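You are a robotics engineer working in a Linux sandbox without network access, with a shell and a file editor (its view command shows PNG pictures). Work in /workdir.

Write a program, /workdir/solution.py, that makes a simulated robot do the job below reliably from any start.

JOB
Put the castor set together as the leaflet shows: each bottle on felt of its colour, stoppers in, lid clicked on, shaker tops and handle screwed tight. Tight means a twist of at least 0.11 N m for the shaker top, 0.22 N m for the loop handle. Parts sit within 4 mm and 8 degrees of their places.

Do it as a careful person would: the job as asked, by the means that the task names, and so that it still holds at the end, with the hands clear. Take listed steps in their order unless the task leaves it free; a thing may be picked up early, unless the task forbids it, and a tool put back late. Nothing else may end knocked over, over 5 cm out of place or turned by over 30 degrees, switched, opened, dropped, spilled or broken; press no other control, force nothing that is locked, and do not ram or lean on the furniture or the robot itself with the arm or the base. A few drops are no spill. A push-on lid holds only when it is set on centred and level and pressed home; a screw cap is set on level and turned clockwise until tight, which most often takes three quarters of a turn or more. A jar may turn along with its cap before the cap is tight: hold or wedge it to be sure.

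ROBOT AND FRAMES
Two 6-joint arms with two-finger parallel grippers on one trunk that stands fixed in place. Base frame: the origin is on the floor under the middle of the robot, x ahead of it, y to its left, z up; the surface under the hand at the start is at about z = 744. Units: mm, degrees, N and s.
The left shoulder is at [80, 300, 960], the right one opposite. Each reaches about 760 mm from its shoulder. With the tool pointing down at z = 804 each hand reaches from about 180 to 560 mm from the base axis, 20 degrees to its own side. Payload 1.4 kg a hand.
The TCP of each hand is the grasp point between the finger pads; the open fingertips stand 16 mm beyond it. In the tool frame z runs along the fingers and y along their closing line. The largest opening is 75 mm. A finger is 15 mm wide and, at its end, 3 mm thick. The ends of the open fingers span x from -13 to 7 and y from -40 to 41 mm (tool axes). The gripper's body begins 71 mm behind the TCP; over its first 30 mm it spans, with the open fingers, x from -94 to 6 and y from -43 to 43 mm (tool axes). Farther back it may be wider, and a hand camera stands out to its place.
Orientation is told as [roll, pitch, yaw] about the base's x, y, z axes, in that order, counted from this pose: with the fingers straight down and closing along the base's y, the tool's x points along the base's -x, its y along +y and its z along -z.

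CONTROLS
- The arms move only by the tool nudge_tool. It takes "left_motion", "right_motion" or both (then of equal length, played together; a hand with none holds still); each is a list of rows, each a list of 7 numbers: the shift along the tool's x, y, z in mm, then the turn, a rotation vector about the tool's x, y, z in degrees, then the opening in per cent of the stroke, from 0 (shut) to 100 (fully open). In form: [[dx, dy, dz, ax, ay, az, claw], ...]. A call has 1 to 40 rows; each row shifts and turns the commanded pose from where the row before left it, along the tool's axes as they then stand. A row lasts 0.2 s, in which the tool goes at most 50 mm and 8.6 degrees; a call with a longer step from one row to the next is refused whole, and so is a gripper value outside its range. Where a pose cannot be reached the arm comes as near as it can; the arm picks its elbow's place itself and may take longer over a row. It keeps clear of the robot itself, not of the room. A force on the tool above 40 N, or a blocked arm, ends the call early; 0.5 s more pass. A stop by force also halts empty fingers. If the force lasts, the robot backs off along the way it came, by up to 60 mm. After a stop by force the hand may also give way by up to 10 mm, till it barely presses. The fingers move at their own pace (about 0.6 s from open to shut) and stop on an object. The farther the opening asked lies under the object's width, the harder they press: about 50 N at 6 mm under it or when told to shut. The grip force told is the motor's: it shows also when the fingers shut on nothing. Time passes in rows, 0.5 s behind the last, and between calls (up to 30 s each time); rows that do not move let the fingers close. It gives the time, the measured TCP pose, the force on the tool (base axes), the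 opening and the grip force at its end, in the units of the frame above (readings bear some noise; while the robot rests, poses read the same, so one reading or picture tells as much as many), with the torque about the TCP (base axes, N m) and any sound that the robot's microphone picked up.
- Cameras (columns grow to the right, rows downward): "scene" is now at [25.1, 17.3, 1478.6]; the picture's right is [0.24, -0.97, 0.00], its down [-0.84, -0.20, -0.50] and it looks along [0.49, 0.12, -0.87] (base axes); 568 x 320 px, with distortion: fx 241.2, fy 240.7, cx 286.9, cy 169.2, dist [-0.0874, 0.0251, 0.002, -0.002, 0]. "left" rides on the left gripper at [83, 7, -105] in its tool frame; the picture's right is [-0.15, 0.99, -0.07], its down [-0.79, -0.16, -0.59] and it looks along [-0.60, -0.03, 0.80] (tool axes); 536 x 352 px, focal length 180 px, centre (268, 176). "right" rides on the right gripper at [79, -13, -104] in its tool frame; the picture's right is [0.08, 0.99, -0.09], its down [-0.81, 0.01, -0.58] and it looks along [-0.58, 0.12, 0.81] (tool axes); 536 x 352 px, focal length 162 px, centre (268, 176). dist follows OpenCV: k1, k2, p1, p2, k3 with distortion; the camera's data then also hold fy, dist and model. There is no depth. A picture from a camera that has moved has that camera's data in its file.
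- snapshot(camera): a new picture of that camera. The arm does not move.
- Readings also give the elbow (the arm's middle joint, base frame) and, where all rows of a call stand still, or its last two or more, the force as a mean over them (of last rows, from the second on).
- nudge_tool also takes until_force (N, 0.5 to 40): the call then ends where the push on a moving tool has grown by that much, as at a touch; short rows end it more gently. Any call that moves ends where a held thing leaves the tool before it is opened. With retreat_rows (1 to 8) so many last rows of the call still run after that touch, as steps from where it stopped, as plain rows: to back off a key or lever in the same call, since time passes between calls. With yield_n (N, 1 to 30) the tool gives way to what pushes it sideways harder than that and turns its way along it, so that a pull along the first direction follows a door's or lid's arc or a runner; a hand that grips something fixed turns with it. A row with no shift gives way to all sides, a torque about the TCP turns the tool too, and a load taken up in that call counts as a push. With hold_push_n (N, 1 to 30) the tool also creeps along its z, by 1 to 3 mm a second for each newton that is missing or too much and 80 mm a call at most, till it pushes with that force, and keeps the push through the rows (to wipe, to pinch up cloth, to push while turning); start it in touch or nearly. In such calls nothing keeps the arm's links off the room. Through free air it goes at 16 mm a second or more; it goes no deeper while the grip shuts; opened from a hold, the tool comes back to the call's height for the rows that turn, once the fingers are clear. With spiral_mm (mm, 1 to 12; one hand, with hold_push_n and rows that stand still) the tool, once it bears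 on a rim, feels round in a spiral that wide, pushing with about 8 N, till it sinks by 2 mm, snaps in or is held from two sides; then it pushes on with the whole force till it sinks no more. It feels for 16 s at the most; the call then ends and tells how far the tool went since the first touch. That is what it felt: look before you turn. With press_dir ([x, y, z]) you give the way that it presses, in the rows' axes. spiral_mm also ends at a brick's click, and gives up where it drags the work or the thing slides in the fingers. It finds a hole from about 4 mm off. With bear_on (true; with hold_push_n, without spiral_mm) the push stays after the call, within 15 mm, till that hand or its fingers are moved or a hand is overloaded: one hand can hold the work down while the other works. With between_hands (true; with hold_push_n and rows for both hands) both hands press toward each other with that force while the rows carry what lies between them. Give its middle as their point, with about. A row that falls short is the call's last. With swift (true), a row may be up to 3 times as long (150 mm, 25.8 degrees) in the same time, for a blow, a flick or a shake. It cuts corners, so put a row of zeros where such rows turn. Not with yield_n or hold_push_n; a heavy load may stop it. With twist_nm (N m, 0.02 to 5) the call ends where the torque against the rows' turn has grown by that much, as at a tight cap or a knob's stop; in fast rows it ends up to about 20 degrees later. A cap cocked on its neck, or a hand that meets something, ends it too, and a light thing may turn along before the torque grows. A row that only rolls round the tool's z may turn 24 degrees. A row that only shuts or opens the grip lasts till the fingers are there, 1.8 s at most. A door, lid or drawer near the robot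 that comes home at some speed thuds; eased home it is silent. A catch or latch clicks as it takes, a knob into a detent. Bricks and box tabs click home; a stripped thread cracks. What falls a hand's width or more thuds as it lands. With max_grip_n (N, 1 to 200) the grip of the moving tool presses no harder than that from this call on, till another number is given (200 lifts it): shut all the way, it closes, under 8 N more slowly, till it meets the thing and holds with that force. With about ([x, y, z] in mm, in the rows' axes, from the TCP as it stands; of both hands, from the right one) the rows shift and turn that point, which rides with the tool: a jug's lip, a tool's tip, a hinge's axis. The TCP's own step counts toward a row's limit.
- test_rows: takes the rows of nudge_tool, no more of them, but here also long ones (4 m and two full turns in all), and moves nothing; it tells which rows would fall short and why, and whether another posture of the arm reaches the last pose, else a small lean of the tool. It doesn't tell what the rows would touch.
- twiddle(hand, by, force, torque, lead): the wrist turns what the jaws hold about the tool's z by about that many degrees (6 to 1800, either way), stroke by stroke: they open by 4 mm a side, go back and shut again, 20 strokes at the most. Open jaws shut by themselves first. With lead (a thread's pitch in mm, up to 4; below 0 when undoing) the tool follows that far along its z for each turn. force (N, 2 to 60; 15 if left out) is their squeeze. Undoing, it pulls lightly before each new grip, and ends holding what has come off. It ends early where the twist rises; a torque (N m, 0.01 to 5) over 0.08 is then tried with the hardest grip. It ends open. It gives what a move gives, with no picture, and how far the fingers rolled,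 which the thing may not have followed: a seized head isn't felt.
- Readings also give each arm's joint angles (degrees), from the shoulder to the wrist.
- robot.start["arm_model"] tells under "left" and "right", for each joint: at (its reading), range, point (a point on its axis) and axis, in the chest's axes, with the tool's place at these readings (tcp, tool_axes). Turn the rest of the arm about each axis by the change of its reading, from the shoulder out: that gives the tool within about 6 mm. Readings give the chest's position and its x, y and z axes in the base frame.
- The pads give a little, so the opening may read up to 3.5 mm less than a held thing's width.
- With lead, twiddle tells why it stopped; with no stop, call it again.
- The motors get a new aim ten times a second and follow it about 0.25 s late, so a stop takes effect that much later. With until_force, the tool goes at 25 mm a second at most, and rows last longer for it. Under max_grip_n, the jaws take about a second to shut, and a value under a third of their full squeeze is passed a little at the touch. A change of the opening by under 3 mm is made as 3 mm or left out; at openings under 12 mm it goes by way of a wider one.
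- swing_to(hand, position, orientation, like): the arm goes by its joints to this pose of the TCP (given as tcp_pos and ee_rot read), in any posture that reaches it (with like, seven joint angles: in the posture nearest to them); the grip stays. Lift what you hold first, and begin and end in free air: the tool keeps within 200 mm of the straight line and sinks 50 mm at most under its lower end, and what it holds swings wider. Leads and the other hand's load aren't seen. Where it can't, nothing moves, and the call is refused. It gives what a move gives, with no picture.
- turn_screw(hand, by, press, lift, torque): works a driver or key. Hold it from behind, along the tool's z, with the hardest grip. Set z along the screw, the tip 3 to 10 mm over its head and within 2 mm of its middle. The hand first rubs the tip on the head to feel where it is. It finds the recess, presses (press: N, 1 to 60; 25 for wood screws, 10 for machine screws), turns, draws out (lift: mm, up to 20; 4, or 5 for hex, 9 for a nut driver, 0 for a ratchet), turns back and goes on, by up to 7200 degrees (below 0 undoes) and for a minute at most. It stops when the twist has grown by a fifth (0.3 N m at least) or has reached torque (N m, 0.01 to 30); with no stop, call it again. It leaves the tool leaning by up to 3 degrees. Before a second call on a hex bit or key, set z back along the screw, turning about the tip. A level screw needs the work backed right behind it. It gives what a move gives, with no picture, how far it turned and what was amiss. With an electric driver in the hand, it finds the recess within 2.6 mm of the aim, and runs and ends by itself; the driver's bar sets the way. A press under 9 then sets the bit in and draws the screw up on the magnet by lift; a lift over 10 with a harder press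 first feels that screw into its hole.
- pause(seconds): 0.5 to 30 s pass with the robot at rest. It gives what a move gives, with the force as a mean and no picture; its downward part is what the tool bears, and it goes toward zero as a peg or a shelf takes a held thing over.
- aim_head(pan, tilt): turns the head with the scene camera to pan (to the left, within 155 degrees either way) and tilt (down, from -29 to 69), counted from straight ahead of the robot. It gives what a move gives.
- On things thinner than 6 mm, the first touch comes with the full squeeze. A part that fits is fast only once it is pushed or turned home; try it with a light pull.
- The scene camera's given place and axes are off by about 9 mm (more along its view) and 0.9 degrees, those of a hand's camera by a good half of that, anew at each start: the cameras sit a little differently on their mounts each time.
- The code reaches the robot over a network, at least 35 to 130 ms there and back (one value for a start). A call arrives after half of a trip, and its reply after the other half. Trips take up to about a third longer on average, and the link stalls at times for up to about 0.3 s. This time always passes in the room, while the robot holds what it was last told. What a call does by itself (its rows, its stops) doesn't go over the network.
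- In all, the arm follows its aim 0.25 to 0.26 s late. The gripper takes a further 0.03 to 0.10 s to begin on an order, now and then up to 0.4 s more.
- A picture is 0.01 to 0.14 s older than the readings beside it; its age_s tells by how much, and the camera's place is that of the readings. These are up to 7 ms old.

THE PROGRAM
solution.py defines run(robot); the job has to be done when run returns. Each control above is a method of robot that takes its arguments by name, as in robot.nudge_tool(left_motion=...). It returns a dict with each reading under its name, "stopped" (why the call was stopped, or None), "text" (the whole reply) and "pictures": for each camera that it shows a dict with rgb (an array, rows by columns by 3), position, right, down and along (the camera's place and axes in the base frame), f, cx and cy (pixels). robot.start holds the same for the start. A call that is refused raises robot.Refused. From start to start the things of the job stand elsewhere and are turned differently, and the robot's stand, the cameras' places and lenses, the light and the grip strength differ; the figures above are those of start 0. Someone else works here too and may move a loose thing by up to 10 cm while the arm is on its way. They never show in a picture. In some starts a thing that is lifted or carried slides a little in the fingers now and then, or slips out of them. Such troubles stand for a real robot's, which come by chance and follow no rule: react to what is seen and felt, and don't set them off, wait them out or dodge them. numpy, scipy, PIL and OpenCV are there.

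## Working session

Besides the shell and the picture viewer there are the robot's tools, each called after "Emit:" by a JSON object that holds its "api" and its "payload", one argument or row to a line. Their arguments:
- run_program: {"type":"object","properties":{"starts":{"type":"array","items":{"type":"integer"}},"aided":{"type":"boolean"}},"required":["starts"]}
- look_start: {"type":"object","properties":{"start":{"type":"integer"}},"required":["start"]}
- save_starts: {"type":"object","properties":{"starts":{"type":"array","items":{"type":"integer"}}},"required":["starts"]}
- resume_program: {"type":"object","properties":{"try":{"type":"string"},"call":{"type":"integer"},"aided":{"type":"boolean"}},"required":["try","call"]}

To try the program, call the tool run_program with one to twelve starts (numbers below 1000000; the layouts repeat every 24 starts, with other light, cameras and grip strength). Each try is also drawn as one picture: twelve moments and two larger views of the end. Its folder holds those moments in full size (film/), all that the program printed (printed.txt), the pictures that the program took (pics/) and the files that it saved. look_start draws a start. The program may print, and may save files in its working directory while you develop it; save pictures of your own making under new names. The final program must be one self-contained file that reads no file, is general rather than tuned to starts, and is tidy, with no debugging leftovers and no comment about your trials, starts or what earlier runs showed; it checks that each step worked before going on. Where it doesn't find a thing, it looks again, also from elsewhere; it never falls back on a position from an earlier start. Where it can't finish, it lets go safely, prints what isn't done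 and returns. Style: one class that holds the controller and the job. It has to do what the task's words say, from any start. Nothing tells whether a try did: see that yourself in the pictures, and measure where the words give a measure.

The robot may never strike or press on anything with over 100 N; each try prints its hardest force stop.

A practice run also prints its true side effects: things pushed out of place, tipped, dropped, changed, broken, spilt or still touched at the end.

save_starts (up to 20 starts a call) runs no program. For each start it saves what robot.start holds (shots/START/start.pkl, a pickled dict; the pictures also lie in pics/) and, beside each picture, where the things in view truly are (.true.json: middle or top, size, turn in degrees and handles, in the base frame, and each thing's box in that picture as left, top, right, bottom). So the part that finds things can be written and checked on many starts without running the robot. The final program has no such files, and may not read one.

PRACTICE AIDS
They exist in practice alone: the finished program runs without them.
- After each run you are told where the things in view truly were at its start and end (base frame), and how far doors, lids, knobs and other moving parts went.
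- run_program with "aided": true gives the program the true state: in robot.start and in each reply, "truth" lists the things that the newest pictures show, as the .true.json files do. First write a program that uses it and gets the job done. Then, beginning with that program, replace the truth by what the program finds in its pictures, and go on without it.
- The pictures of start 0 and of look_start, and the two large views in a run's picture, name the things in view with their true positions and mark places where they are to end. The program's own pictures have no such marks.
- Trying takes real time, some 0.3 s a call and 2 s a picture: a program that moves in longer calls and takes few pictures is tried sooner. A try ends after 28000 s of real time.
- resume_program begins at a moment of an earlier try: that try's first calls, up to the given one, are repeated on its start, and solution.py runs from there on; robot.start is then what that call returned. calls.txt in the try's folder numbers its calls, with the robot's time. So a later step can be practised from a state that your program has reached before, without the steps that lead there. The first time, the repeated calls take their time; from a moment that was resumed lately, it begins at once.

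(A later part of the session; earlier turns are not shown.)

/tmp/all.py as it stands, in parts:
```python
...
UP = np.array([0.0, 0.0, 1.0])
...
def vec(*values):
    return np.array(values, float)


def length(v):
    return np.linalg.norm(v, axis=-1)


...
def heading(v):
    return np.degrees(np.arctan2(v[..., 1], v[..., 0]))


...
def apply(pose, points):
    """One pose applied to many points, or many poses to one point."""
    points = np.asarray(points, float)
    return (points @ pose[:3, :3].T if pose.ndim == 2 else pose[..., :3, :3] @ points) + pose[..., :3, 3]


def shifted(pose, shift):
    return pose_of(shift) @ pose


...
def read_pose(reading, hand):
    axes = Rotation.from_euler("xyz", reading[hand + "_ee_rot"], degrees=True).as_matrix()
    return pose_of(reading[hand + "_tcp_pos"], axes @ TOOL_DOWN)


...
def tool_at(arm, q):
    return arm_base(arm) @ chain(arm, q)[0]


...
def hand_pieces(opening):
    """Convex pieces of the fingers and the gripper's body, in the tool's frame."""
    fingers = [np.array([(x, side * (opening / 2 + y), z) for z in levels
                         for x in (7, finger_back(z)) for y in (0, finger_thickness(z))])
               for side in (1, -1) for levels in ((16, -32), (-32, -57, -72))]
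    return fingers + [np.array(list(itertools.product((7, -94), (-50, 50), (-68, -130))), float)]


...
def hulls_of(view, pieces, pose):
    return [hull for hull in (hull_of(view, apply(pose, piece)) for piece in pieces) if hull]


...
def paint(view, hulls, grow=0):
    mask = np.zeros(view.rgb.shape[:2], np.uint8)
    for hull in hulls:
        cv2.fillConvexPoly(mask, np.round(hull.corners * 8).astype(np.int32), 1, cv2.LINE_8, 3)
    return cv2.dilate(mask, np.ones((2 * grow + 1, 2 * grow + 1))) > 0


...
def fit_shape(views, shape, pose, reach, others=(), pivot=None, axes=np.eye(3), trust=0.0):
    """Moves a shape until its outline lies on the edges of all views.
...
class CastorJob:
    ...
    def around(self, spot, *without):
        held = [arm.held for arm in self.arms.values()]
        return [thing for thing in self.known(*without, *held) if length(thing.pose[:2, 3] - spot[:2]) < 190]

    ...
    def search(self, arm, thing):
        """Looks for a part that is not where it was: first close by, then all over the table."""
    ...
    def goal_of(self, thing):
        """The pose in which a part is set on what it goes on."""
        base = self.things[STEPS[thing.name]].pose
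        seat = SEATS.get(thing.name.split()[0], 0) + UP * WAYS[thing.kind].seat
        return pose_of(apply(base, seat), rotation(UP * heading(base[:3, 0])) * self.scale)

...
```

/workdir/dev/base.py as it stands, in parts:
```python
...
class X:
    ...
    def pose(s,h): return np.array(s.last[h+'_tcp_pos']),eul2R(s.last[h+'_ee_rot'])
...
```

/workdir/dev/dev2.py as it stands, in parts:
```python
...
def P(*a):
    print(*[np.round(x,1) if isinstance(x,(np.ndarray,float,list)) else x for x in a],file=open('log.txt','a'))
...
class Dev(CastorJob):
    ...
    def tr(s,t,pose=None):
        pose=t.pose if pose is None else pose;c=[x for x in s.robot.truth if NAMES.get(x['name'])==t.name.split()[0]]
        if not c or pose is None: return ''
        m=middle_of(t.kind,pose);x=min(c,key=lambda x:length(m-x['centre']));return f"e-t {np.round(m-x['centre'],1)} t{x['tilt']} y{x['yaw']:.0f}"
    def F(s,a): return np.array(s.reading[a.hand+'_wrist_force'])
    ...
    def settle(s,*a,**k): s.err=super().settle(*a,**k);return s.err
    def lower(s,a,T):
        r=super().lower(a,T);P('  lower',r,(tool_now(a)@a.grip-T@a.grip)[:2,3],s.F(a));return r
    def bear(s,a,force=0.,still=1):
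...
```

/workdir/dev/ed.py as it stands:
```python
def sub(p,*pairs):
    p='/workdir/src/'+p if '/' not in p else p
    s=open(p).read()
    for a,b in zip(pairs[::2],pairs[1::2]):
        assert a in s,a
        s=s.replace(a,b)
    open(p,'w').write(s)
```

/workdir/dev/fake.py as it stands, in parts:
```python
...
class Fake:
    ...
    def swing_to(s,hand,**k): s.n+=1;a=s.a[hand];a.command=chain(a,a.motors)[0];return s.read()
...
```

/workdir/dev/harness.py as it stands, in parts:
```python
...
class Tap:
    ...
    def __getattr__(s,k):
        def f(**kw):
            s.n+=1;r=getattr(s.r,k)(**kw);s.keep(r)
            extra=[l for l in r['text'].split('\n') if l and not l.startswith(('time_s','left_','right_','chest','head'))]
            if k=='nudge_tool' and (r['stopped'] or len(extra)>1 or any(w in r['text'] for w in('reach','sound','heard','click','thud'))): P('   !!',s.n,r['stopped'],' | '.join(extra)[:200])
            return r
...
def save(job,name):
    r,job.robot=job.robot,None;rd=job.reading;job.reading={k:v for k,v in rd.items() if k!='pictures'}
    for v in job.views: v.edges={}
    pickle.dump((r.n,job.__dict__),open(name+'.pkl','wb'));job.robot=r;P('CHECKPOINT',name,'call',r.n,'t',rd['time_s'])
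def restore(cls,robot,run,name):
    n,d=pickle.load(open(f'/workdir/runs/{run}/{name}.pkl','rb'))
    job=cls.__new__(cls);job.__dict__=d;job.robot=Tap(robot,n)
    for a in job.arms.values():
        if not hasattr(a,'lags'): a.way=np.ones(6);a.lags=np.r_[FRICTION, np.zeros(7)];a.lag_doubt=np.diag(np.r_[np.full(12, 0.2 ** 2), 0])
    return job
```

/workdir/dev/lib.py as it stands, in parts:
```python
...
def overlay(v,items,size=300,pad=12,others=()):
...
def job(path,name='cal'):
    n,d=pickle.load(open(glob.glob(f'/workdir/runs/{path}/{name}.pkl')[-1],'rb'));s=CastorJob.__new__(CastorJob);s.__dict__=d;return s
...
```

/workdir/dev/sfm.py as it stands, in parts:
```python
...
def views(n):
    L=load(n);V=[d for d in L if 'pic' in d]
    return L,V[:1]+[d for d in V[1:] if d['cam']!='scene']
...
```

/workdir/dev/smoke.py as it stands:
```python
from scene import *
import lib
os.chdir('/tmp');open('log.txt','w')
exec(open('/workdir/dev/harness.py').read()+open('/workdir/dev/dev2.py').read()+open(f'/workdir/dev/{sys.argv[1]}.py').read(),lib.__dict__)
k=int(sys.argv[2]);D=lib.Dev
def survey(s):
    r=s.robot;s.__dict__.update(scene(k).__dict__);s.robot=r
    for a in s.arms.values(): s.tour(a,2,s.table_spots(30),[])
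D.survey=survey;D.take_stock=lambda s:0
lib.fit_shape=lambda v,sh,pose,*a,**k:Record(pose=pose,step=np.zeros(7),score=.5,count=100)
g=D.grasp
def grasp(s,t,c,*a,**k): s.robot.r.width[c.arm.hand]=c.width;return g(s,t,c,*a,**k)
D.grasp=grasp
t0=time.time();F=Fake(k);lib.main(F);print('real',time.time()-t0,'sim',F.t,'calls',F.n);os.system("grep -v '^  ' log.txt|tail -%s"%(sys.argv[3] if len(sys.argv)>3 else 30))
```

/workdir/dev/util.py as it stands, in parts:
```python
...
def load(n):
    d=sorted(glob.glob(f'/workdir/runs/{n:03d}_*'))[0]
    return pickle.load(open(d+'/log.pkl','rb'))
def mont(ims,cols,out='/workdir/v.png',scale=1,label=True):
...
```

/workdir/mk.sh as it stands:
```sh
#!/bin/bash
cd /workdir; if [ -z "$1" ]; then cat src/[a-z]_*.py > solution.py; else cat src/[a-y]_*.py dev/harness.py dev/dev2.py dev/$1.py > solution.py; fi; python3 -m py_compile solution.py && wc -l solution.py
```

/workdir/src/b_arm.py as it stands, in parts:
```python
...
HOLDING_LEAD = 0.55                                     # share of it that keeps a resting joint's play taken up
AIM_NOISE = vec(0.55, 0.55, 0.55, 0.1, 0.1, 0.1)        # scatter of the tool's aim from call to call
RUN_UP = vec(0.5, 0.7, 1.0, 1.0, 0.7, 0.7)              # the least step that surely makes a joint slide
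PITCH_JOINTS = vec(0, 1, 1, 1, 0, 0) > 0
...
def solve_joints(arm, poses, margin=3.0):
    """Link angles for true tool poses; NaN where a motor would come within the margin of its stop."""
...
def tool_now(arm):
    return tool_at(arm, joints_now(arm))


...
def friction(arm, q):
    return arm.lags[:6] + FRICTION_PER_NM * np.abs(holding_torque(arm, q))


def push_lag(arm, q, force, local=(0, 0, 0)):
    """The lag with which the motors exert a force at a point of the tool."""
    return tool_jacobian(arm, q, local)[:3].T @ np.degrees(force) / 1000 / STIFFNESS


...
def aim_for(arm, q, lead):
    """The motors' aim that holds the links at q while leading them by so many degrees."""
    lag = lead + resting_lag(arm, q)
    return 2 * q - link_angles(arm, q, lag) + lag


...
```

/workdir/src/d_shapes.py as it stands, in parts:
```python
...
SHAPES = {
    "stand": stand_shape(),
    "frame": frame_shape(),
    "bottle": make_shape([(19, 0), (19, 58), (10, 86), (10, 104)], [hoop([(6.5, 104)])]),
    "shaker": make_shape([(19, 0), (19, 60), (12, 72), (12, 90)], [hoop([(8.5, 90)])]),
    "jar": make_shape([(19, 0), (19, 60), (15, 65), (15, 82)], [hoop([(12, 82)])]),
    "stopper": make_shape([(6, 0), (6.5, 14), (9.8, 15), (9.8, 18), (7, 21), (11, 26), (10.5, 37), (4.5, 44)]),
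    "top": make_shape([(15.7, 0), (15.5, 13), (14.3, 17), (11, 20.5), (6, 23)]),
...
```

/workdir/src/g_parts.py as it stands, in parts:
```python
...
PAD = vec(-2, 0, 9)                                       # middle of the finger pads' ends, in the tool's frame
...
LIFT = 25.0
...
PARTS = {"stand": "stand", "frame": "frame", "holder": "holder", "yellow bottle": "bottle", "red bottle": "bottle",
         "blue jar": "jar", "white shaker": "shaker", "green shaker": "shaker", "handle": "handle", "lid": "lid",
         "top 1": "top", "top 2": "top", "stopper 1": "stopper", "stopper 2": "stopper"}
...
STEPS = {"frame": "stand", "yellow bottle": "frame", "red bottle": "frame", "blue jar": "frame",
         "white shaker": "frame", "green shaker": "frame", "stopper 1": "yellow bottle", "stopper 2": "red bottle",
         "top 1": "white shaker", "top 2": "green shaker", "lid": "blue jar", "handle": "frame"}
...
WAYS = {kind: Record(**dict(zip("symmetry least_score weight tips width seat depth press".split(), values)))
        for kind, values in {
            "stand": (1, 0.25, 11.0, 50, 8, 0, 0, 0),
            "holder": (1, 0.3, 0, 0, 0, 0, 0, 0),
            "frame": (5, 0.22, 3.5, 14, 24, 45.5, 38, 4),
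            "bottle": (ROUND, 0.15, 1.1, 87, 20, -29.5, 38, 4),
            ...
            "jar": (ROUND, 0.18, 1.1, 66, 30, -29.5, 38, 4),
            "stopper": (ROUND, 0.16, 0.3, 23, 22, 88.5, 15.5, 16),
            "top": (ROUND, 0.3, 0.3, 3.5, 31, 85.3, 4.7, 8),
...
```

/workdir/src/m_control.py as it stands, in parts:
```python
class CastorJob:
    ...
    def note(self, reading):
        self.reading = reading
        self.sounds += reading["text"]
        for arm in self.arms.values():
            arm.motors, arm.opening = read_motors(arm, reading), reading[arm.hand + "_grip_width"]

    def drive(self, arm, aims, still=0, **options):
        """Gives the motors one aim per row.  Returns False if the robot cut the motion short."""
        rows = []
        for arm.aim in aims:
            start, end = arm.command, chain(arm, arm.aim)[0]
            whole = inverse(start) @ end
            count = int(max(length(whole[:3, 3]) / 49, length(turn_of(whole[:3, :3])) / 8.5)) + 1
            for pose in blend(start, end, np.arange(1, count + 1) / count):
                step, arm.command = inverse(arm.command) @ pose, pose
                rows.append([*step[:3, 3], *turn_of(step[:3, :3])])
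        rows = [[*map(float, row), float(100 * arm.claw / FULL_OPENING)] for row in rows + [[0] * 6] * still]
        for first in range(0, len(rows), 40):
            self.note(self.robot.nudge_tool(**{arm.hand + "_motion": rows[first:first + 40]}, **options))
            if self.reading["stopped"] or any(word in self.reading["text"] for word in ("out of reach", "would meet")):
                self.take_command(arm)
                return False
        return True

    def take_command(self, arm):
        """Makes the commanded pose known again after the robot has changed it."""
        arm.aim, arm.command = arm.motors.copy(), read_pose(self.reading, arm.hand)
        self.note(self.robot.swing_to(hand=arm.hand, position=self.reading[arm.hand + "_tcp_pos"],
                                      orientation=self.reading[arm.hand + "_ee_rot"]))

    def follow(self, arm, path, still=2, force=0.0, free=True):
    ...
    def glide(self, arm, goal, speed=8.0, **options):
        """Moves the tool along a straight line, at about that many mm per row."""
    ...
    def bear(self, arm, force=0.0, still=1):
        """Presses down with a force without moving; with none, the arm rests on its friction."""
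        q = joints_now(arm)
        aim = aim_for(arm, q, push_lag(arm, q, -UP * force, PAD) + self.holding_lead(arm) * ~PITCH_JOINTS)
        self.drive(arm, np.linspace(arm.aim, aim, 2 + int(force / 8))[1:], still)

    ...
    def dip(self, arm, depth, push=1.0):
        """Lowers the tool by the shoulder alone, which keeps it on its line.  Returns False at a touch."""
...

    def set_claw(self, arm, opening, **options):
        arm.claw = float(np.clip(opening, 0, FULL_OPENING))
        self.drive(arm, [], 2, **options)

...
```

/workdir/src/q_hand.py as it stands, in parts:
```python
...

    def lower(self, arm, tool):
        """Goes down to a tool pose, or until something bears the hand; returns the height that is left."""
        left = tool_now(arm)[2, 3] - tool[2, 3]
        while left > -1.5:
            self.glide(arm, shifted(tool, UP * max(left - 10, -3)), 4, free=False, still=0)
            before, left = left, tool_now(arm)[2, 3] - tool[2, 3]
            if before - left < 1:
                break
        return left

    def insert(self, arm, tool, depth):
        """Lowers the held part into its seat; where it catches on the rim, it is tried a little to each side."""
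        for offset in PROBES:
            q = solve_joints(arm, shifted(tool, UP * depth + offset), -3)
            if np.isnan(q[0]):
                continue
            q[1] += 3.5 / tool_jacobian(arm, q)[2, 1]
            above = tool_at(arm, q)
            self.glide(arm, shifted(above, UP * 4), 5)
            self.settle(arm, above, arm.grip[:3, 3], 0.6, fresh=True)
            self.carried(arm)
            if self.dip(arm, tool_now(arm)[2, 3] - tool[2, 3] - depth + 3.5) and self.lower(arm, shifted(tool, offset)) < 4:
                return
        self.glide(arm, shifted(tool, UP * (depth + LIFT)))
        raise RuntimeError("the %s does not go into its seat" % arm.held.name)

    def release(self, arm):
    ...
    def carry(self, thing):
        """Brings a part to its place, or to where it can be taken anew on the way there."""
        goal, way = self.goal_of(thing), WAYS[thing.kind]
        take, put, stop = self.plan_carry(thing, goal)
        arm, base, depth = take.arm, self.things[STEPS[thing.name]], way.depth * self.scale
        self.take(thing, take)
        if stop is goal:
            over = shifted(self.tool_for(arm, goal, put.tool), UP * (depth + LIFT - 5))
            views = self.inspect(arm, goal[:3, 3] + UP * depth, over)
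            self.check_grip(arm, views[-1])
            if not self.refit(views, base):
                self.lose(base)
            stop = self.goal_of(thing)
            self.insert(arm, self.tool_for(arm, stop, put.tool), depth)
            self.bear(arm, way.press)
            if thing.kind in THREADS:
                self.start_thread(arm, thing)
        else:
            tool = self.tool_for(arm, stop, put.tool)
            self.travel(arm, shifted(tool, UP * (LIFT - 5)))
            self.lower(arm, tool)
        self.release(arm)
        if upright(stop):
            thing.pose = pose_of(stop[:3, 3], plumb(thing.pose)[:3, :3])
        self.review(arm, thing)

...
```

```bash
cd /workdir; ls runs | tail -4; for d in $(ls -d runs/* | tail -4); do echo $d; grep -v '^  [a-z=]' $d/log.txt | cut -c1-150; done
```

```text
023_start0
023_start10
023_start15
023_start2
runs/023_start0
stock 107.7 743.8 [] 75.6
CHECKPOINT cal call 115 t 207.8
FRAME left 30 30 cost 3.8 3.8  call 115 t 207.8
YELLOW BOTTLE left 10 10 cost 3.3 3.4  call 151 t 315.1
RED BOTTLE left 10 10 cost 3.3 3.3  call 190 t 399.7
BLUE JAR left 30 30 cost 3.7 3.7  call 228 t 483.5
WHITE SHAKER left 10 10 cost 3.5 3.4  call 264 t 562.5
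GREEN SHAKER left 20 20 cost 3.5 3.4  call 301 t 639.4
CHECKPOINT green call 340 t 725.2
STOPPER 1 left 50 50 cost 5.4 5.6  call 340 t 725.2
ERR the stopper 1 does not go into its seat 460
CHECKPOINT fail call 460 t 933.9
runs/023_start10
stock 99.8 742.3 [] 69.9
CHECKPOINT cal call 115 t 214.7
FRAME left 10 10 cost 3.5 3.5  call 115 t 214.7
YELLOW BOTTLE left 30 30 cost 3.7 3.8  call 155 t 331.0
RED BOTTLE left 10 10 cost 3.3 3.3  call 196 t 423.1
BLUE JAR left 10 10 cost 3.3 3.3  call 231 t 501.1
WHITE SHAKER left 20 20 cost 3.4 3.5  call 273 t 600.5
GREEN SHAKER left 10 10 cost 3.5 3.3  call 312 t 684.5
CHECKPOINT green call 348 t 766.0
STOPPER 1 left 20 20 cost 3.7 4.3  call 348 t 766.0
STOPPER 2 left 50 50 cost 4.8 6.1  call 448 t 943.4
ERR the stopper 2 does not go into its seat 586
CHECKPOINT fail call 586 t 1187.8
runs/023_start15
stock 92.5 733.1 [] 64.9
CHECKPOINT cal call 115 t 213.0
FRAME left 20 20 cost 3.7 3.7  call 115 t 213.0
YELLOW BOTTLE left 20 20 cost 3.4 3.4  call 163 t 338.9
RED BOTTLE left 30 30 cost 3.7 3.7  call 200 t 426.6
BLUE JAR left 30 30 cost 3.7 3.8  call 240 t 523.3
WHITE SHAKER left 30 30 cost 3.7 3.7  call 279 t 609.2
GREEN SHAKER left 70 70 cost 6.4 6.7  call 319 t 699.9
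CHECKPOINT green call 354 t 774.0
STOPPER 1 right 40 40 cost 4.5 5.2  call 354 t 774.0
ERR the stopper 1 does not go into its seat 490
CHECKPOINT fail call 490 t 1007.3
runs/023_start2
stock 97.7 751.0 [] 71.9
CHECKPOINT cal call 115 t 215.3
FRAME left 10 10 cost 3.4 3.6  call 115 t 215.3
YELLOW BOTTLE left 30 30 cost 3.8 3.7  call 152 t 325.5
RED BOTTLE left 40 40 cost 4.5 4.2  call 186 t 397.7
BLUE JAR left 10 10 cost 3.3 3.4  call 225 t 481.1
WHITE SHAKER left 10 10 cost 3.3 3.4  call 259 t 564.9
GREEN SHAKER left 20 20 cost 3.5 3.4  call 297 t 643.1
CHECKPOINT green call 335 t 720.9
STOPPER 1 left 20 20 cost 3.4 4.3  call 335 t 720.9
ERR the stopper 1 does not go into its seat 458
CHECKPOINT fail call 458 t 925.6
```

```bash
cd /workdir && sed -n '3,30p' runs/023_start0/log.txt | cut -c1-150; sed -n '/STOPPER 1/,$p' runs/023_start10/log.txt | cut -c1-130 | head -48; for k in 0 2 15; do sed -n '/STOPPER 1/,$p' runs/023_start$k/log.txt | cut -c1-130 | head -9; done
```

```text
FRAME left 30 30 cost 3.8 3.8  call 115 t 207.8
  fit 121 frame 3  [ 0.3  1.4  0.4  0.   0.  -0.1] 45 e-t [-0.   6.5  0.3] t0 y10
  held 127 [-0.1  0.5 -0.   0.3] 53 24.8 e-t [1.8 6.6 1.8] t0 y10
  held 134 [-0.   0.4 -0.2  0.4] 44 24.8 e-t [-3.8  6.2  1.9] t0 y34
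  fit 134 stand 3  [-0.3  0.4  0.7  0.   0.   0.1] 54 e-t [-0.9  2.3  1.1] t0 y105
  dip 139 True 7.3 9.2 [-4.6  0.3 -3.1] settled [ 0.5 -0.3 -0.3]
  lower 1.1 [ 0.5 -0.2] [-1.3  0.   0.4]
  fit 151 frame 2  [ 0.7 -0.2  1.   0.   0.   0.2] 42 e-t [-4.2  6.1  1.1] t0 y34
  =>  [ 0.7 -0.2  1. ]
YELLOW BOTTLE left 10 10 cost 3.3 3.4  call 151 t 315.1
  fit 158 yellow bottle 3  [ 0.3 -0.3 -0. ] 35 e-t [-2.   0.9 -0.3] t0 y-9
  held 164 [ 0.8  0.1 -0.8 -0.7] 41 21.7 e-t [-1.4  0.7  0.7] t0 y-9
  held 171 [ 0.9  0.  -0.3 -0.5] 51 21.7 e-t [-1.1  1.4 -1.3] t1 y-26
  fit 171 frame 3  [-0.1  0.6 -0.4  0.   0.   0.2] 43 e-t [-4.3  6.6  0.8] t0 y34
  dip 178 True 7.6 7.5 [-4.8  1.1 -2.4] settled [-0.3 -0.3 -0.6]
  lower -2.6 [-1.1 -1. ] [0.9 0.9 2.6]
  fit 190 yellow bottle 2  [ 0.7 -0.2 -0.5] 39 e-t [0.4 2.6 0.8] t0 y-26
  =>  [ 0.7 -0.2 -0.5]
RED BOTTLE left 10 10 cost 3.3 3.3  call 190 t 399.7
  fit 196 red bottle 3  [-0.6  0.8  0.5] 40 e-t [-1.9  1.9 -0.7] t0 y62
  held 202 [ 0.5 -0.3 -0.5 -1. ] 43 21.7 e-t [-2.   1.5  0.1] t1 y62
  held 209 [ 1.1 -0.2 -0.5 -0.8] 54 21.7 e-t [-1.7  2.  -0.8] t1 y30
  fit 209 frame 3  [-0.6 -0.6 -0.2  0.   0.   0.1] 41 e-t [-4.9  6.   0.6] t0 y34
  dip 216 True 7.1 8.0 [-4.4  1.5 -2. ] settled [-0.5 -0.4 -0.1]
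  lower -2.0 [-0.4  0.4] [-1.2 -0.1  1. ]
  fit 228 red bottle 2  [ 0.8  0.1 -1.4] 44 e-t [-0.8  1.1 -0.4] t0 y30
  =>  [ 0.8  0.1 -1.4]
BLUE JAR left 30 30 cost 3.7 3.7  call 228 t 483.5
STOPPER 1 left 20 20 cost 3.7 4.3  call 348 t 766.0
  fit 354 stopper 1 3  [-0.3  0.5  1.1] 32 e-t [0.5 2.  3.9] t0 y-106
  held 360 [ 0.3  0.2 -0.8 -0.4] 37 20.8 e-t [0.6 2.  4.2] t0 y-106
  held 366 [-0.4  0.4  0.3 -0.1] 28 20.8 e-t [0.1 4.  3.5] t0 y-61
  fit 366 yellow bottle 3  [-0.   1.9 -0.6] 35 e-t [1.1 3.4 0.5] t0 y-23
  dip 372 True 7.4 7.3 [-1.2  0.5  2.8] settled [ 0.5 -0.4 -0.4]
  lower 9.1 [ 8.9 -1.7] [0.1 0.2 8.3]
  dip 379 True 6.5 9.5 [-1.5  0.5  1.1] settled [0.3 0.1 0.5]
  lower 6.2 [ 6.7 -0.8] [ 0.2  0.1 11.4]
  dip 390 True 6.3 7.0 [0.2 1.4 0.2] settled [ 1.  -0.8  0.7]
  lower 5.8 [ 6.2 -2.5] [-1.8  1.7  8.2]
  dip 396 True 6.3 8.0 [-1.7  0.7  0. ] settled [-0.1 -0.6  0.7]
  lower 5.6 [ 7.7 -1.5] [0.2 1.7 8.6]
  dip 404 True 7.8 10.5 [-1.2  0.8 -0.3] settled [ 0.2 -0.1 -0.8]
  lower 5.4 [ 5.5 -1. ] [-0.8  0.6  6.1]
  dip 410 True 8.1 10.2 [-1.7  0.2  0.7] settled [-0.2  0.1 -1.1]
  lower 5.0 [ 4.7 -0.9] [ 0.6  0.2 12.2]
  dip 417 True 6.6 8.6 [-1.3 -0.1  0.3] settled [0.4 0.1 0.4]
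  lower 5.1 [ 4.8 -0.7] [ 0.5 -0.6  9. ]
  dip 423 True 7.1 7.8 [-0.5 -0.5  0.9] settled [-0.3 -0.5 -0. ]
  lower 4.8 [ 6.3 -1.5] [ 1.1  0.9 11.3]
  dip 430 True 6.3 8.2 [-1.6  0.9 -0.1] settled [ 0.3 -0.2  0.7]
  lower 4.3 [ 7.6 -1.3] [-0.2 -0.5  7.8]
  dip 439 True 7.3 7.3 [0.3 1.3 0.6] settled [ 0.3 -0.5 -0.3]
  lower 4.0 [ 5.1 -0.4] [-0.5  0.6  6.3]
  bear 16 [ 0.  -0.1 -0.9] [ 0.3 -1.3 12.8] 20.8 e-t [-3.1  3.6 19.1] t1 y-60
  fit 448 stopper 1 2  [ 2.9 -1.3  1.7] 30 e-t [2.  2.1 1.5] t1 y-60
  =>  [ 2.9 -1.3  1.7]
STOPPER 2 left 50 50 cost 4.8 6.1  call 448 t 943.4
  fit 454 stopper 2 3  [1.  1.  0.6] 27 e-t [1.3 1.6 2.8] t0 y-78
  held 463 [ 0.7 -0.2  0.1  1.1] 21 21.1 e-t [1.3 2.  2.8] t0 y-78
  held 469 [ 0.7  0.4 -0.5 -1.8] 35 21.1 e-t [0.5 2.7 1.8] t1 y-123
  fit 469 red bottle 3  [1.6 2.3 0.8] 43 e-t [1.5 3.3 1.7] t0 y161
  dip 480 False 6.4 2.2 [-3.7 -0.8  6.6] settled [ 0.7 -1.6  0.6]
  dip 487 False 6.6 2.5 [-2.4 -0.3  5. ] settled [-0.5 -0.2  0.4]
  dip 492 False 7.5 3.3 [-3.2  0.   7. ] settled [-0.4 -0.4 -0.5]
  dip 502 True 8.0 10.0 [-1.   0.4  2.6] settled [-0.6 -1.  -1.1]
  lower 8.0 [ 6.  -5.2] [-2.4  3.4 11.1]
  dip 513 True 5.4 5.4 [-1.7 -0.4  0. ] settled [ 0.3 -0.8  1.6]
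  lower 8.0 [ 5.1 -4.3] [-3.   4.5 10.3]
  dip 524 True 7.3 7.6 [-1.7  0.2  1.5] settled [ 1.3  0.6 -0.3]
  lower 7.6 [ 2.7 -5.8] [-3.8  2.4 11.1]
  dip 530 True 6.7 9.7 [-1.7 -1.1  0.2] settled [-0.3  0.1  0.3]
  lower 7.2 [ 2.7 -5.8] [-3.4 -0.8  8.5]
  dip 536 True 6.8 7.3 [-0.6  0.9  0.5] settled [ 0.3 -0.4  0.2]
  lower 7.5 [ 5.7 -4. ] [-2.8  1.4  6.8]
  dip 546 True 6.3 9.4 [-2.7 -0.2  1. ] settled [-0.4 -0.4  0.7]
  lower 7.4 [ 6.4 -4.9] [-0.6 -1.8  7.6]
STOPPER 1 left 50 50 cost 5.4 5.6  call 340 t 725.2
  fit 346 stopper 1 3  [-1.1  1.2 -1.2] 33 e-t [ 0.8  1.8 -0.6] t0 y-47
  held 354 [ 0.1 -0.2  0.8  0.4] 41 22.3 e-t [1.9 2.3 0.2] t2 y-47
  held 361 [ 0.6  0.1  0.8 -0.6] 24 22.3 e-t [0.  1.3 0.7] t1 y-4
  fit 361 yellow bottle 3  [-1.3 -0.9 -0.5] 51 e-t [-0.9  1.8  0.3] t0 y-26
  dip 366 True 7.1 7.7 [-3.3  1.  -0.6] settled [-0.5  0.  -0.2]
  lower 10.4 [ 7.6 -1.4] [0.4 1.8 4.5]
  dip 376 True 7.0 8.2 [-4.5  0.5 -2.3] settled [ 0.4 -0.4  0. ]
  lower 10.5 [ 6.9 -1.4] [-1.4  0.3  4.3]
STOPPER 1 left 20 20 cost 3.4 4.3  call 335 t 720.9
  fit 341 stopper 1 3  [0.1 0.4 0.4] 26 e-t [1.  1.7 2.8] t0 y-130
  held 347 [ 0.8  1.  -1.2 -0. ] 23 20.0 e-t [0.7 0.8 3. ] t0 y-130
  held 353 [ 0.5 -0.  -1.9 -1.6] 14 20.0 e-t [0.4 0.6 2.9] t0 y-154
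  fit 353 yellow bottle 3  [ 1.8 -0.2 -0.8] 39 e-t [0.8 1.2 0.5] t0 y36
  dip 361 False 7.1 6.0 [-5.8  2.6  2. ] settled [ 0.3 -0.5 -0.1]
  dip 372 False 8.5 2.0 [-4.2  0.4  4.2] settled [-1.9  0.7 -1.5]
  dip 379 False 6.7 0.3 [-6.1  2.2  3.3] settled [-0.2 -0.4  0.3]
  dip 385 False 7.2 6.2 [-4.2  1.4  2.2] settled [-0.2 -0.2 -0.3]
STOPPER 1 right 40 40 cost 4.5 5.2  call 354 t 774.0
  fit 361 stopper 1 3  [0.1 0.8 0.5] 46 e-t [ 0.9 -0.8  1.5] t0 y-66
  held 370 [ 0.1  0.  -0.7  0.9] 49 19.4 e-t [ 0.2 -0.6  0.7] t0 y-65
  held 376 [-0.1 -0.  -0.7  0.6] 40 19.3 e-t [-2.  -0.8  0.9] t1 y14
  fit 376 yellow bottle 3  [-1.   0.3 -0.7] 48 e-t [-1.5 -0.9 -1.3] t0 y-157
  dip 382 True 7.0 6.2 [-4.1 -3.   1.4] settled [-0.   0.5 -0. ]
  lower 11.9 [6.  5.5] [0.9 0.4 3.8]
  dip 392 True 8.0 7.3 [-6.2 -4.8 -0.7] settled [ 0.5  0.3 -1. ]
  lower 12.1 [2.7 2.7] [-0.3 -1.1  1.9]
```

```bash
cd /workdir && python3 - <<'E'
import sys;sys.path.insert(0,'/workdir/dev')
from ed import sub
sub('m_control.py','''    def set_claw(''','''    def press(self, arm, tool, force):
        """Pushes down along the upright through a tool pose, harder while nothing gives; returns the height left."""
        push, left = 2.0, tool_now(arm)[2, 3] - tool[2, 3]
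        self.sounds = ""
        while push < force + 3 and left > -7 and "heard: snap" not in self.sounds:
            q, lower = solve_joints(arm, shifted(tool, np.outer([left, left - 1], UP)), -3)
            if np.isnan(q + lower).any() or length(apply(tool_now(arm), PAD)[:2] - apply(tool, PAD)[:2]) > 8:
                break
            arm.way = np.where(PITCH_JOINTS, np.sign(lower - q), arm.way)
            lead = arm.way * friction(arm, q) * PRESSING_LEAD + push_lag(arm, q, -UP * min(push, force), PAD)
            self.drive(arm, [aim_for(arm, q, lead)])
            before, left = left, tool_now(arm)[2, 3] - tool[2, 3]
            push += 3 * (before - left < 0.8)
        return left

    def set_claw(''')
sub('b_arm.py','AIM_NOISE =','''PRESSING_LEAD = vec(0.55, 1, 0.8, 0.4, 0.55, 0.55)      # shares that make the stiff joints give way first
AIM_NOISE =''')
sub('q_hand.py','''            if self.dip(arm, tool_now(arm)[2, 3] - tool[2, 3] - depth + 3.5) and self.lower(arm, shifted(tool, offset)) < 4:
                return
        self.glide(arm, shifted(tool, UP * (depth + LIFT)))
''','''            self.dip(arm, tool_now(arm)[2, 3] - tool[2, 3] - depth + 3.5)
            if self.lower(arm, shifted(tool, offset), WAYS[arm.held.kind].press) < min(depth - 2, 6):
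                return
            self.bear(arm)
''','''    def lower(self, arm, tool):
        """Goes down to a tool pose, or until something bears the hand; returns the height that is left."""
        left = tool_now(arm)[2, 3] - tool[2, 3]
        while left > -1.5:
            self.glide(arm, shifted(tool, UP * max(left - 10, -3)), 4, free=False, still=0)
            before, left = left, tool_now(arm)[2, 3] - tool[2, 3]
            if before - left < 1:
                break
        return left
''','''    def lower(self, arm, tool, force):
        """Goes down towards a tool pose until something bears that force; returns the height that is left."""
        left = tool_now(arm)[2, 3] - tool[2, 3]
        while left > 9 and force < 5:
            self.glide(arm, shifted(tool, UP * (left - 7)), 4, free=False, still=0)
            before, left = left, tool_now(arm)[2, 3] - tool[2, 3]
            if before - left < 2:
                break
        return self.press(arm, tool, force)
''','''            self.bear(arm, way.press)
''','','self.lower(arm, tool)\n','self.lower(arm, tool, 3)\n')
sub('g_parts.py','88.5, 15.5, 16)','89, 15, 23)')
sub('d_shapes.py','(9.8, 15), (9.8, 18), (7, 21), (11, 26), (10.5, 37), (4.5, 44)','(9.8, 15), (9.8, 19), (7, 22), (11, 27), (10.5, 38), (4.5, 45)')
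sub('/workdir/dev/dev2.py','''    def lower(s,a,T):
        r=super().lower(a,T);P('  lower',r,(tool_now(a)@a.grip-T@a.grip)[:2,3],s.F(a));return r''','''    def drive(s,a,*k,**kw):
        r=super().drive(a,*k,**kw)
        if getattr(s,'T',None) is not None: s.trace.append('%.0f,%.0f,%.1f:%.0f'%(*(apply(tool_now(a),PAD)-apply(s.T,PAD)),s.F(a)[2]))
        return r
    def press(s,a,T,F):
        s.T=T;s.trace=[];r=super().press(a,T,F);s.T=None;P('  press',*s.trace,a.opening);return r''')
E
cat > dev/e15.py <<'E'
def main(robot):
    s=restore(Dev,robot,'023_'+os.getcwd().split('_')[1],'green');s.table_=0
    for n in list(STEPS)[6:]:
        t=s.things[n];t.shape=SHAPES[t.kind]
        for i in range(4):
            try:
                if t.pose is None: s.search(min(s.arms.values(),key=lambda a:length(a.points[0]-t.last_seen)),t);P(' found',s.tr(t))
                s.carry(t)
                if length((t.pose-s.goal_of(t))[:3,3])<8: t.done=True;P('  => ',(t.pose-s.goal_of(t))[:3,3]);break
            except RuntimeError as e:
                P('ERR',e,s.robot.n)
                if t.pose is not None: save(s,'fail');return
        else: save(s,'fail');return
        if n in('green shaker','stopper 2','lid','handle'): save(s,n.split()[0])
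E
cd dev && export OPENBLAS_NUM_THREADS=1 && python3 smoke.py e14 2 2 && cd .. && ./mk.sh e15; ls -d runs/01[5-9]*
```

```text
ERR no grip brings the handle to its place 404
CHECKPOINT fail call 404 t 844.8
real 57.468963623046875 sim 844.9000000000484 calls 404
1748 solution.py
runs/015_start0
runs/016_start0
runs/017_start0
runs/018_start0
runs/019_start0
```

Emit:
{"api": "resume_program", "payload": {
  "try": "023_start0",
  "call": 340,
  "aided": true
}}

```text
start 0: the program ran to its end; ended at 927 s after 103 calls; force stops 0; side effects: castor pepper top is still touched; picture: runs/024_start0/film.png
truly, at the start (base frame, mm): castor stand middle [485.0, 175.0, 788.0], turned 105.0 degrees; bottle frame middle [377.0, -186.0, 759.0], turned 10.0 degrees; red vinegar bottle middle [384.0, 407.0, 800.0], turned 62.0 degrees; yellow oil bottle middle [278.0, 338.0, 800.0], turned -9.0 degrees; green pepper shaker middle [431.0, 451.0, 792.0], turned 131.0 degrees; white salt shaker middle [252.0, 416.0, 792.0], turned 66.0 degrees; blue mustard jar middle [616.0, 405.0, 788.0], turned -3.0 degrees; glass stopper middle [642.0, -122.0, 767.0], turned 47.0 degrees; glass stopper middle [503.0, -217.0, 767.0], turned -47.0 degrees; shaker top middle [411.0, -61.0, 756.0], turned 122.0 degrees; shaker top middle [324.0, -51.0, 756.0], turned -51.0 degrees; mustard lid middle [336.0, 132.0, 761.0], turned -24.0 degrees; loop handle middle [619.0, -1.0, 755.0], turned -53.0 degrees; stopper holder middle [605.0, -198.0, 759.0], turned -52.0 degrees
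truly, at the end (base frame, mm): castor stand middle [485.0, 175.0, 788.0], turned 105.0 degrees; bottle frame middle [488.0, 171.0, 808.0], turned 33.0 degrees; blue mustard jar middle [518.0, 126.0, 805.0], turned -34.0 degrees; glass stopper middle [487.0, 234.0, 880.0], turned -5.0 degrees; shaker top middle [411.0, -61.0, 756.0], turned 122.0 degrees; shaker top middle [324.0, -51.0, 756.0], turned -51.0 degrees; mustard lid middle [336.0, 132.0, 761.0], turned -24.0 degrees; loop handle middle [619.0, -1.0, 755.0], turned -53.0 degrees; stopper holder middle [605.0, -198.0, 759.0], turned -52.0 degrees; leaflet middle [786.0, 94.0, 876.0], turned -85.0 degrees
```

```bash
cd /workdir; d=$(ls -d runs/* | tail -1); echo $d; cut -c1-260 $d/log.txt | head -90
```

```text
runs/024_start0
STOPPER 1 left 50 50 cost 5.4 5.5  call 340 t 725.2
  fit 346 stopper 1 3  [-1.1  0.8 -1.1] 28 e-t [0.8 1.4 0. ] t0 y-47
  held 353 [ 0.6 -0.2  0.5 -0.8] 36 22.6 e-t [1.8 1.3 0. ] t2 y-47
  held 359 [ 0.  -0.4  2.   0.6] 17 22.6 e-t [-1.2  2.4 -0.2] t2 y-4
  fit 359 yellow bottle 3  [-1.2 -1.2 -1.7] 44 e-t [-0.8  1.5 -0.9] t0 y-26
  dip 364 True 7.1 7.8 [-3.6  0.3 -0.2] settled [ 0.1 -0.4 -0. ]
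  press -0,0,10.7:4 -0,0,10.6:5 -0,0,9.2:8 -0,0,9.1:7 -0,0,6.8:9 -0,0,6.6:10 -0,-0,6.8:14 1,-1,5.0:16 1,-1,4.0:16 1,-1,4.0:18 -1,-1,0.6:16 -1,-0,-2.5:19 -1,-0,-4.0:20 -1,-1,-4.2:22 -1,-0,-4.5:23 -1,-0,-4.9:26 22.3
  fit 386 stopper 1 2  [0.2 0.7 0.5] 14 e-t [-0.7  2.2  0.7] t0 y-5
  =>  [0.2 0.7 0.5]
STOPPER 2 right 50 50 cost 4.8 5.5  call 386 t 808.6
  fit 393 stopper 2 3  [ 0.5  0.3 -1.9] 33 e-t [ 1.3  2.1 -0.3] t0 y47
  held 400 [ 1.3 -0.2  0.6 -1.2] 34 22.6 e-t [ 2.1  1.5 -1.3] t1 y46
  held 406 [ 0.7  0.4  0.5 -2.3] 39 22.3 e-t [-2.   0.4  0.1] t1 y74
  fit 406 red bottle 3  [-3.4 -0.3  0.7] 38 e-t [-4.2  0.8  0.4] t0 y30
  dip 413 True 6.9 6.1 [-1.9 -4.1  1.3] settled [-0.5 -0.3  0. ]
   !! 427 stopped in row 1 (right hand): the arm was blocked; the commanded pose is now the measured one right joints allow a turn about the tool's z of: [110.0, -130.0] | stops so far: 1 | stopped in row 1 (right hand): the arm was blocked; the commanded pose
  press -1,-1,10.2:4 -1,-0,10.1:4 1,0,10.0:6 1,1,7.8:10 1,1,7.7:10 1,1,6.8:13 1,0,5.1:13 1,0,4.5:12 1,1,2.0:15 2,2,2.8:17 1,1,2.9:21 1,0,-2.5:23 1,0,-2.6:23 2,0,-0.8:1 22.3
   !! 429 None right joints allow a turn about the tool's z of: [110.0, -130.0] | stops so far: 1
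   !! 430 None right joints allow a turn about the tool's z of: [110.0, -130.0] | stops so far: 1
   !! 431 None right joints allow a turn about the tool's z of: [100.0, -130.0] | stops so far: 1
   !! 433 None right joints allow a turn about the tool's z of: [150.0, -90.0] | stops so far: 1
  fit 434 stopper 2 2  [ 2.   0.1 -0.2] 33 e-t [-1.3  0.9  1.3] t0 y74
  =>  [ 2.   0.1 -0.2]
CHECKPOINT stopper call 434 t 893.3
TOP 1 left 10 10 cost 5.2 4.5  call 434 t 893.3
   !! 435 None right joints allow a turn about the tool's z of: [130.0, -140.0] | stops so far: 1
   !! 436 None left joints allow a turn about the tool's z of: [30.0, -200.0] | stops so far: 1
   !! 438 None left joints allow a turn about the tool's z of: [210.0, -30.0] | stops so far: 1
   !! 440 None left joints allow a turn about the tool's z of: [120.0, -120.0] | stops so far: 1
  fit 441 top 1 3  [2.2 3.1 0.5] 42 e-t [2.3 3.3 1.2] t0 y122
   !! 442 None left joints allow a turn about the tool's z of: [120.0, -120.0] | stops so far: 1
   !! 443 None left joints allow a turn about the tool's z of: [120.0, -120.0] | stops so far: 1
ERR the hand does not get to the top 1 443
CHECKPOINT fail call 443 t 927.3
```

```bash
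cd /workdir && tail -4 runs/024_start0/calls.txt | cut -c1-600; cat >> dev/lib.py <<'E'
def seen(run):
    out=[];f=open(f'/workdir/runs/{run}/views.pkl','rb')
    while True:
        try: v=pickle.load(f)
        except EOFError: return {v.n:v for v in out}
        v.rgb=cv2.imdecode(v.rgb,1);v.arm=True;v.edges={};v.clear=(~paint(v,hulls_of(v,hand_pieces(v.opening),v.tool),3)).astype(np.float32);out.append(v)
def show(v,names,size=300,pad=12):
    return overlay(v,[(SHAPES[PARTS[n]],v.tool@v.grip if v.held==n else v.poses[n]) for n in names],size,pad)
def tilt(P): return round(np.degrees(np.arctan2(-P[2,0],-P[2,2])))
E
cd dev; cat > t.py <<'E'
from lib import *
s=job('024_start0','fail');a=s.arms['left'];T=tool_now(a);t=s.things['top 1'];print(apply(T,PAD)-t.pose[:3,3],tilt(T),heading(T[:3,1]),a.aim-a.motors,a.motors,a.opening,a.lags,s.reading['left_wrist_force'],s.table,t.pose[:3,3])
a=s.arms['right'];V=seen('024_start0');q=solve_joints(a,V[406].tool);l=push_lag(a,q,-UP*23,PAD);print(l,length((tool_at(a,q+l)-tool_at(a,q))[:3,3]))
E
python3 t.py
```

```text
440 923.4 s nudge_tool
441 923.5 s snapshot
442 925.2 s nudge_tool
443 927.3 s nudge_tool
[ 5.34 14.9  28.89] 9 46.4436596850442 [ 2.26  2.9   1.94 -4.42  1.65  1.34] [45.38 60.52 56.72 51.19 90.31  0.97] 48.4 [ 0.51  0.52  0.58  0.83  1.17  0.88  0.14 -0.61 -0.13  0.27  0.19  0.16  0.  ] [-4.6, 5.3, 11.2] 743.8197841253191 [413.34 -57.66 744.8 ]
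[ 0.21 10.03  6.81 21.33 -2.    0.01] 214.373084949622
```

```bash
cd /workdir/dev; cat > t.py <<'E'
from lib import *
s=job('024_start0','fail');t=s.things['top 1'];V=seen('024_start0');ims=[]
for n in (437,439,441):
    v=V[n];ims.append(overlay(v,[(t.shape,t.pose),(t.shape,v.poses['top 1'])]));f=fit_shape([v],t.shape,v.poses['top 1'],[8,8,0]);print(f.step,f.score,v.pose[:3,3]-t.pose[:3,3],apply(v.tool,PAD)-t.pose[:3,3])
for n in (402,404,406):
    v=V[n];t=s.things['red bottle'];ims.append(overlay(v,[(t.shape,t.pose),(t.shape,v.poses['red bottle'])]));f=fit_shape([v],t.shape,v.poses['red bottle'],[8,8,0],s.around(t.pose[:3,3],t,s.things['stopper 2']));print(f.step,f.score,v.pose[:3,3]-t.pose[:3,3])
mont(ims,3)
E
python3 t.py
```

```text
[0.61 0.73 0.   0.   0.   0.   0.  ] 0.40964234 [ 80.54 122.84 124.7 ] [11.24 12.42 71.23]
[4.09 3.29 0.   0.   0.   0.   0.  ] 0.4983837 [-149.32  -57.51   71.35] [-19.24  -3.65  65.42]
[2.53 4.05 0.   0.   0.   0.   0.  ] 0.59344494 [-64.23  90.17 145.75] [ 6.19 14.62 49.9 ]
[-6.93  6.67  0.    0.    0.    0.    0.  ] 0.40029418 [  31.21 -161.24  182.24]
[3.85 0.13 0.   0.   0.   0.   0.  ] 0.6138024 [-217.35  -11.73  135.42]
[-0.97 -0.79  0.    0.    0.    0.    0.  ] 0.42768925 [-86.76 -98.78 175.72]
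```

View /workdir/v.png

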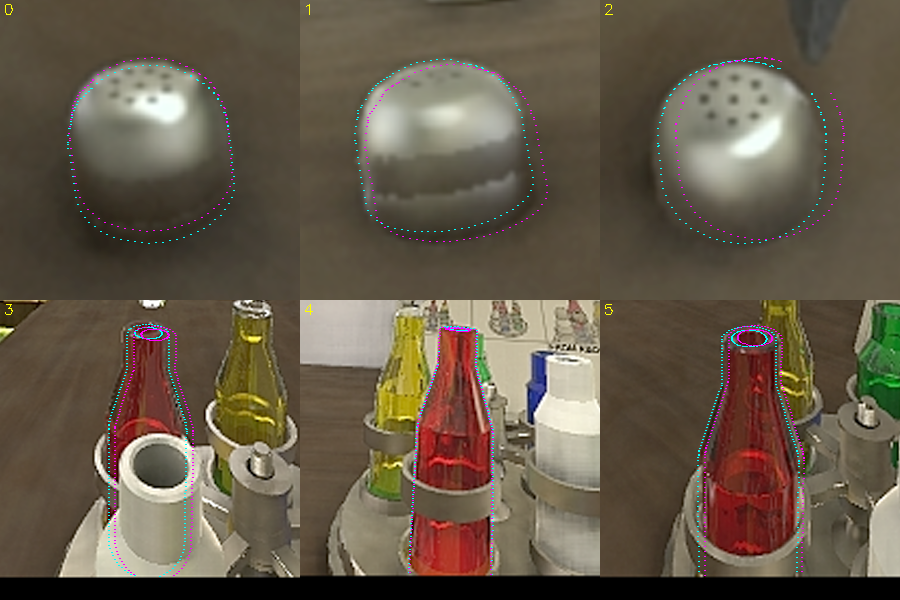

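```bash
cd /workdir && python3 - <<'E'
import sys;sys.path.insert(0,'/workdir/dev')
from ed import sub
sub('m_control.py','''    def take_command(self, arm):
        """Makes the commanded pose known again after the robot has changed it."""
        arm.aim, arm.command = arm.motors.copy(), read_pose(self.reading, arm.hand)
        self.note(self.robot.swing_to(hand=arm.hand, position=self.reading[arm.hand + "_tcp_pos"],
                                      orientation=self.reading[arm.hand + "_ee_rot"]))
''','''    def take_command(self):
        """Makes the commanded poses known again after the robot has changed them."""
        for hand, arm in self.arms.items():
            arm.aim, arm.command = arm.motors.copy(), read_pose(self.reading, hand)
            self.note(self.robot.swing_to(hand=hand, position=self.reading[hand + "_tcp_pos"],
                                          orientation=self.reading[hand + "_ee_rot"]))
''','self.take_command(arm)','self.take_command()','''            self.drive(arm, [aim_for(arm, q, lead)])
            before''','''            if not self.drive(arm, [aim_for(arm, q, lead)]):
                break
            before''')
sub('/workdir/dev/harness.py'," or len(extra)>1","")
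E
./mk.sh e15
```

```text
1750 solution.py
```

Emit:
{"api": "resume_program", "payload": {
  "try": "023_start0",
  "call": 340,
  "aided": true
}}

```text
start 0: the program ran to its end; ended at 1089 s after 178 calls; force stops 0; side effects: the hand isn't clear of castor pepper top; picture: runs/025_start0/film.png
truly, at the start (base frame, mm): castor stand middle [485.0, 175.0, 788.0], turned 105.0 degrees; bottle frame middle [377.0, -186.0, 759.0], turned 10.0 degrees; red vinegar bottle middle [384.0, 407.0, 800.0], turned 62.0 degrees; yellow oil bottle middle [278.0, 338.0, 800.0], turned -9.0 degrees; green pepper shaker middle [431.0, 451.0, 792.0], turned 131.0 degrees; white salt shaker middle [252.0, 416.0, 792.0], turned 66.0 degrees; blue mustard jar middle [616.0, 405.0, 788.0], turned -3.0 degrees; glass stopper middle [642.0, -122.0, 767.0], turned 47.0 degrees; glass stopper middle [503.0, -217.0, 767.0], turned -47.0 degrees; shaker top middle [411.0, -61.0, 756.0], turned 122.0 degrees; shaker top middle [324.0, -51.0, 756.0], turned -51.0 degrees; mustard lid middle [336.0, 132.0, 761.0], turned -24.0 degrees; loop handle middle [619.0, -1.0, 755.0], turned -53.0 degrees; stopper holder middle [605.0, -198.0, 759.0], turned -52.0 degrees
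truly, at the end (base frame, mm): castor stand middle [485.0, 175.0, 788.0], turned 105.0 degrees; bottle frame middle [488.0, 171.0, 808.0], turned 33.0 degrees; red vinegar bottle middle [430.0, 196.0, 817.0], turned 30.0 degrees; yellow oil bottle middle [488.0, 234.0, 817.0], turned -26.0 degrees; green pepper shaker middle [541.0, 192.0, 809.0], turned 84.0 degrees; white salt shaker middle [447.0, 129.0, 809.0], turned -14.0 degrees; blue mustard jar middle [518.0, 126.0, 805.0], turned -34.0 degrees; glass stopper middle [430.0, 196.0, 880.0], turned 74.0 degrees; glass stopper middle [488.0, 234.0, 881.0], turned -4.0 degrees; shaker top middle [541.0, 192.0, 866.0], turned -83.0 degrees; mustard lid middle [317.0, 215.0, 761.0], turned -19.0 degrees; loop handle middle [619.0, -1.0, 755.0], turned -53.0 degrees; stopper holder middle [605.0, -198.0, 759.0], turned -52.0 degrees
```

```bash
cd /workdir; d=$(ls -d runs/* | tail -1); echo $d; sed -n '/TOP 1/,$p' $d/log.txt| cut -c1-260  | head -70
```

```text
runs/025_start0
TOP 1 left 10 10 cost 5.2 4.5  call 432 t 892.5
  fit 439 top 1 3  [0.1 0.8 0.8] 48 e-t [0.2 1.1 1.5] t0 y122
  held 446 [-1.3  0.3  1.8 -1.1] 58 32.5 e-t [0.1 0.8 1.1] t0 y122
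  held 452 [-1.5 -0.1  2.7 -1.4] 40 32.5 e-t [-1.2  1.   1.4] t0 y135
  fit 452 white shaker 3  [ 0.2 -0.6 -1.4] 57 e-t [-0.6  1.2  0.2] t0 y-11
  dip 458 True 8.1 7.3 [-4.3  1.2  0.3] settled [ 0.3  0.3 -1.1]
  press -1,0,2.1:8 -1,-0,1.8:12 -1,-0,1.5:15 32.5
  fit 468 top 1 2  [-1.1 -1.3  1.1] 49 e-t [-0.6  0.9  0. ] t0 y30
  =>  [-1.1 -1.3  1.1]
TOP 2 left 20 20 cost 5.5 4.6  call 468 t 979.9
  fit 474 top 2 3  [0.3 0.2 0.7] 44 e-t [ 0.6 -0.2  1. ] t0 y-51
  held 482 [-1.7  0.4  1.9 -1.7] 62 32.9 e-t [ 0.7 -0.5  0.8] t0 y-51
  held 488 [-0.6  0.2  0.7 -1.8] 60 32.9 e-t [-1.   1.6  0.5] t0 y-7
  fit 488 green shaker 3  [-1.3 -1.4  0.9] 50 e-t [-0.9  2.4  0.3] t0 y85
  dip 496 True 6.6 6.2 [-3.7  1.1 -0.1] settled [-0.5 -0.4  0.4]
  press -0,0,1.1:9 -0,0,1.1:9 -1,-0,1.1:13 -1,-0,0.5:13 32.9
  fit 507 top 2 2  [ 0.3 -2.2  0.5] 49 e-t [ 0.4 -0.8 -0.4] t0 y-83
  =>  [ 0.3 -2.2  0.5]
LID left 20 20 cost 5.9 4.5  call 507 t 1061.4
   TRUTH off mustard lid 85 [317. 215. 761.] 0 call 511
  fit 513 lid 3  [-0.4 -0.7  0.5] 25 e-t [ 18.  -83.5   0.4] t0 y-19
ERR the fingers missed the lid 518
CHECKPOINT fail call 518 t 1089.1
```

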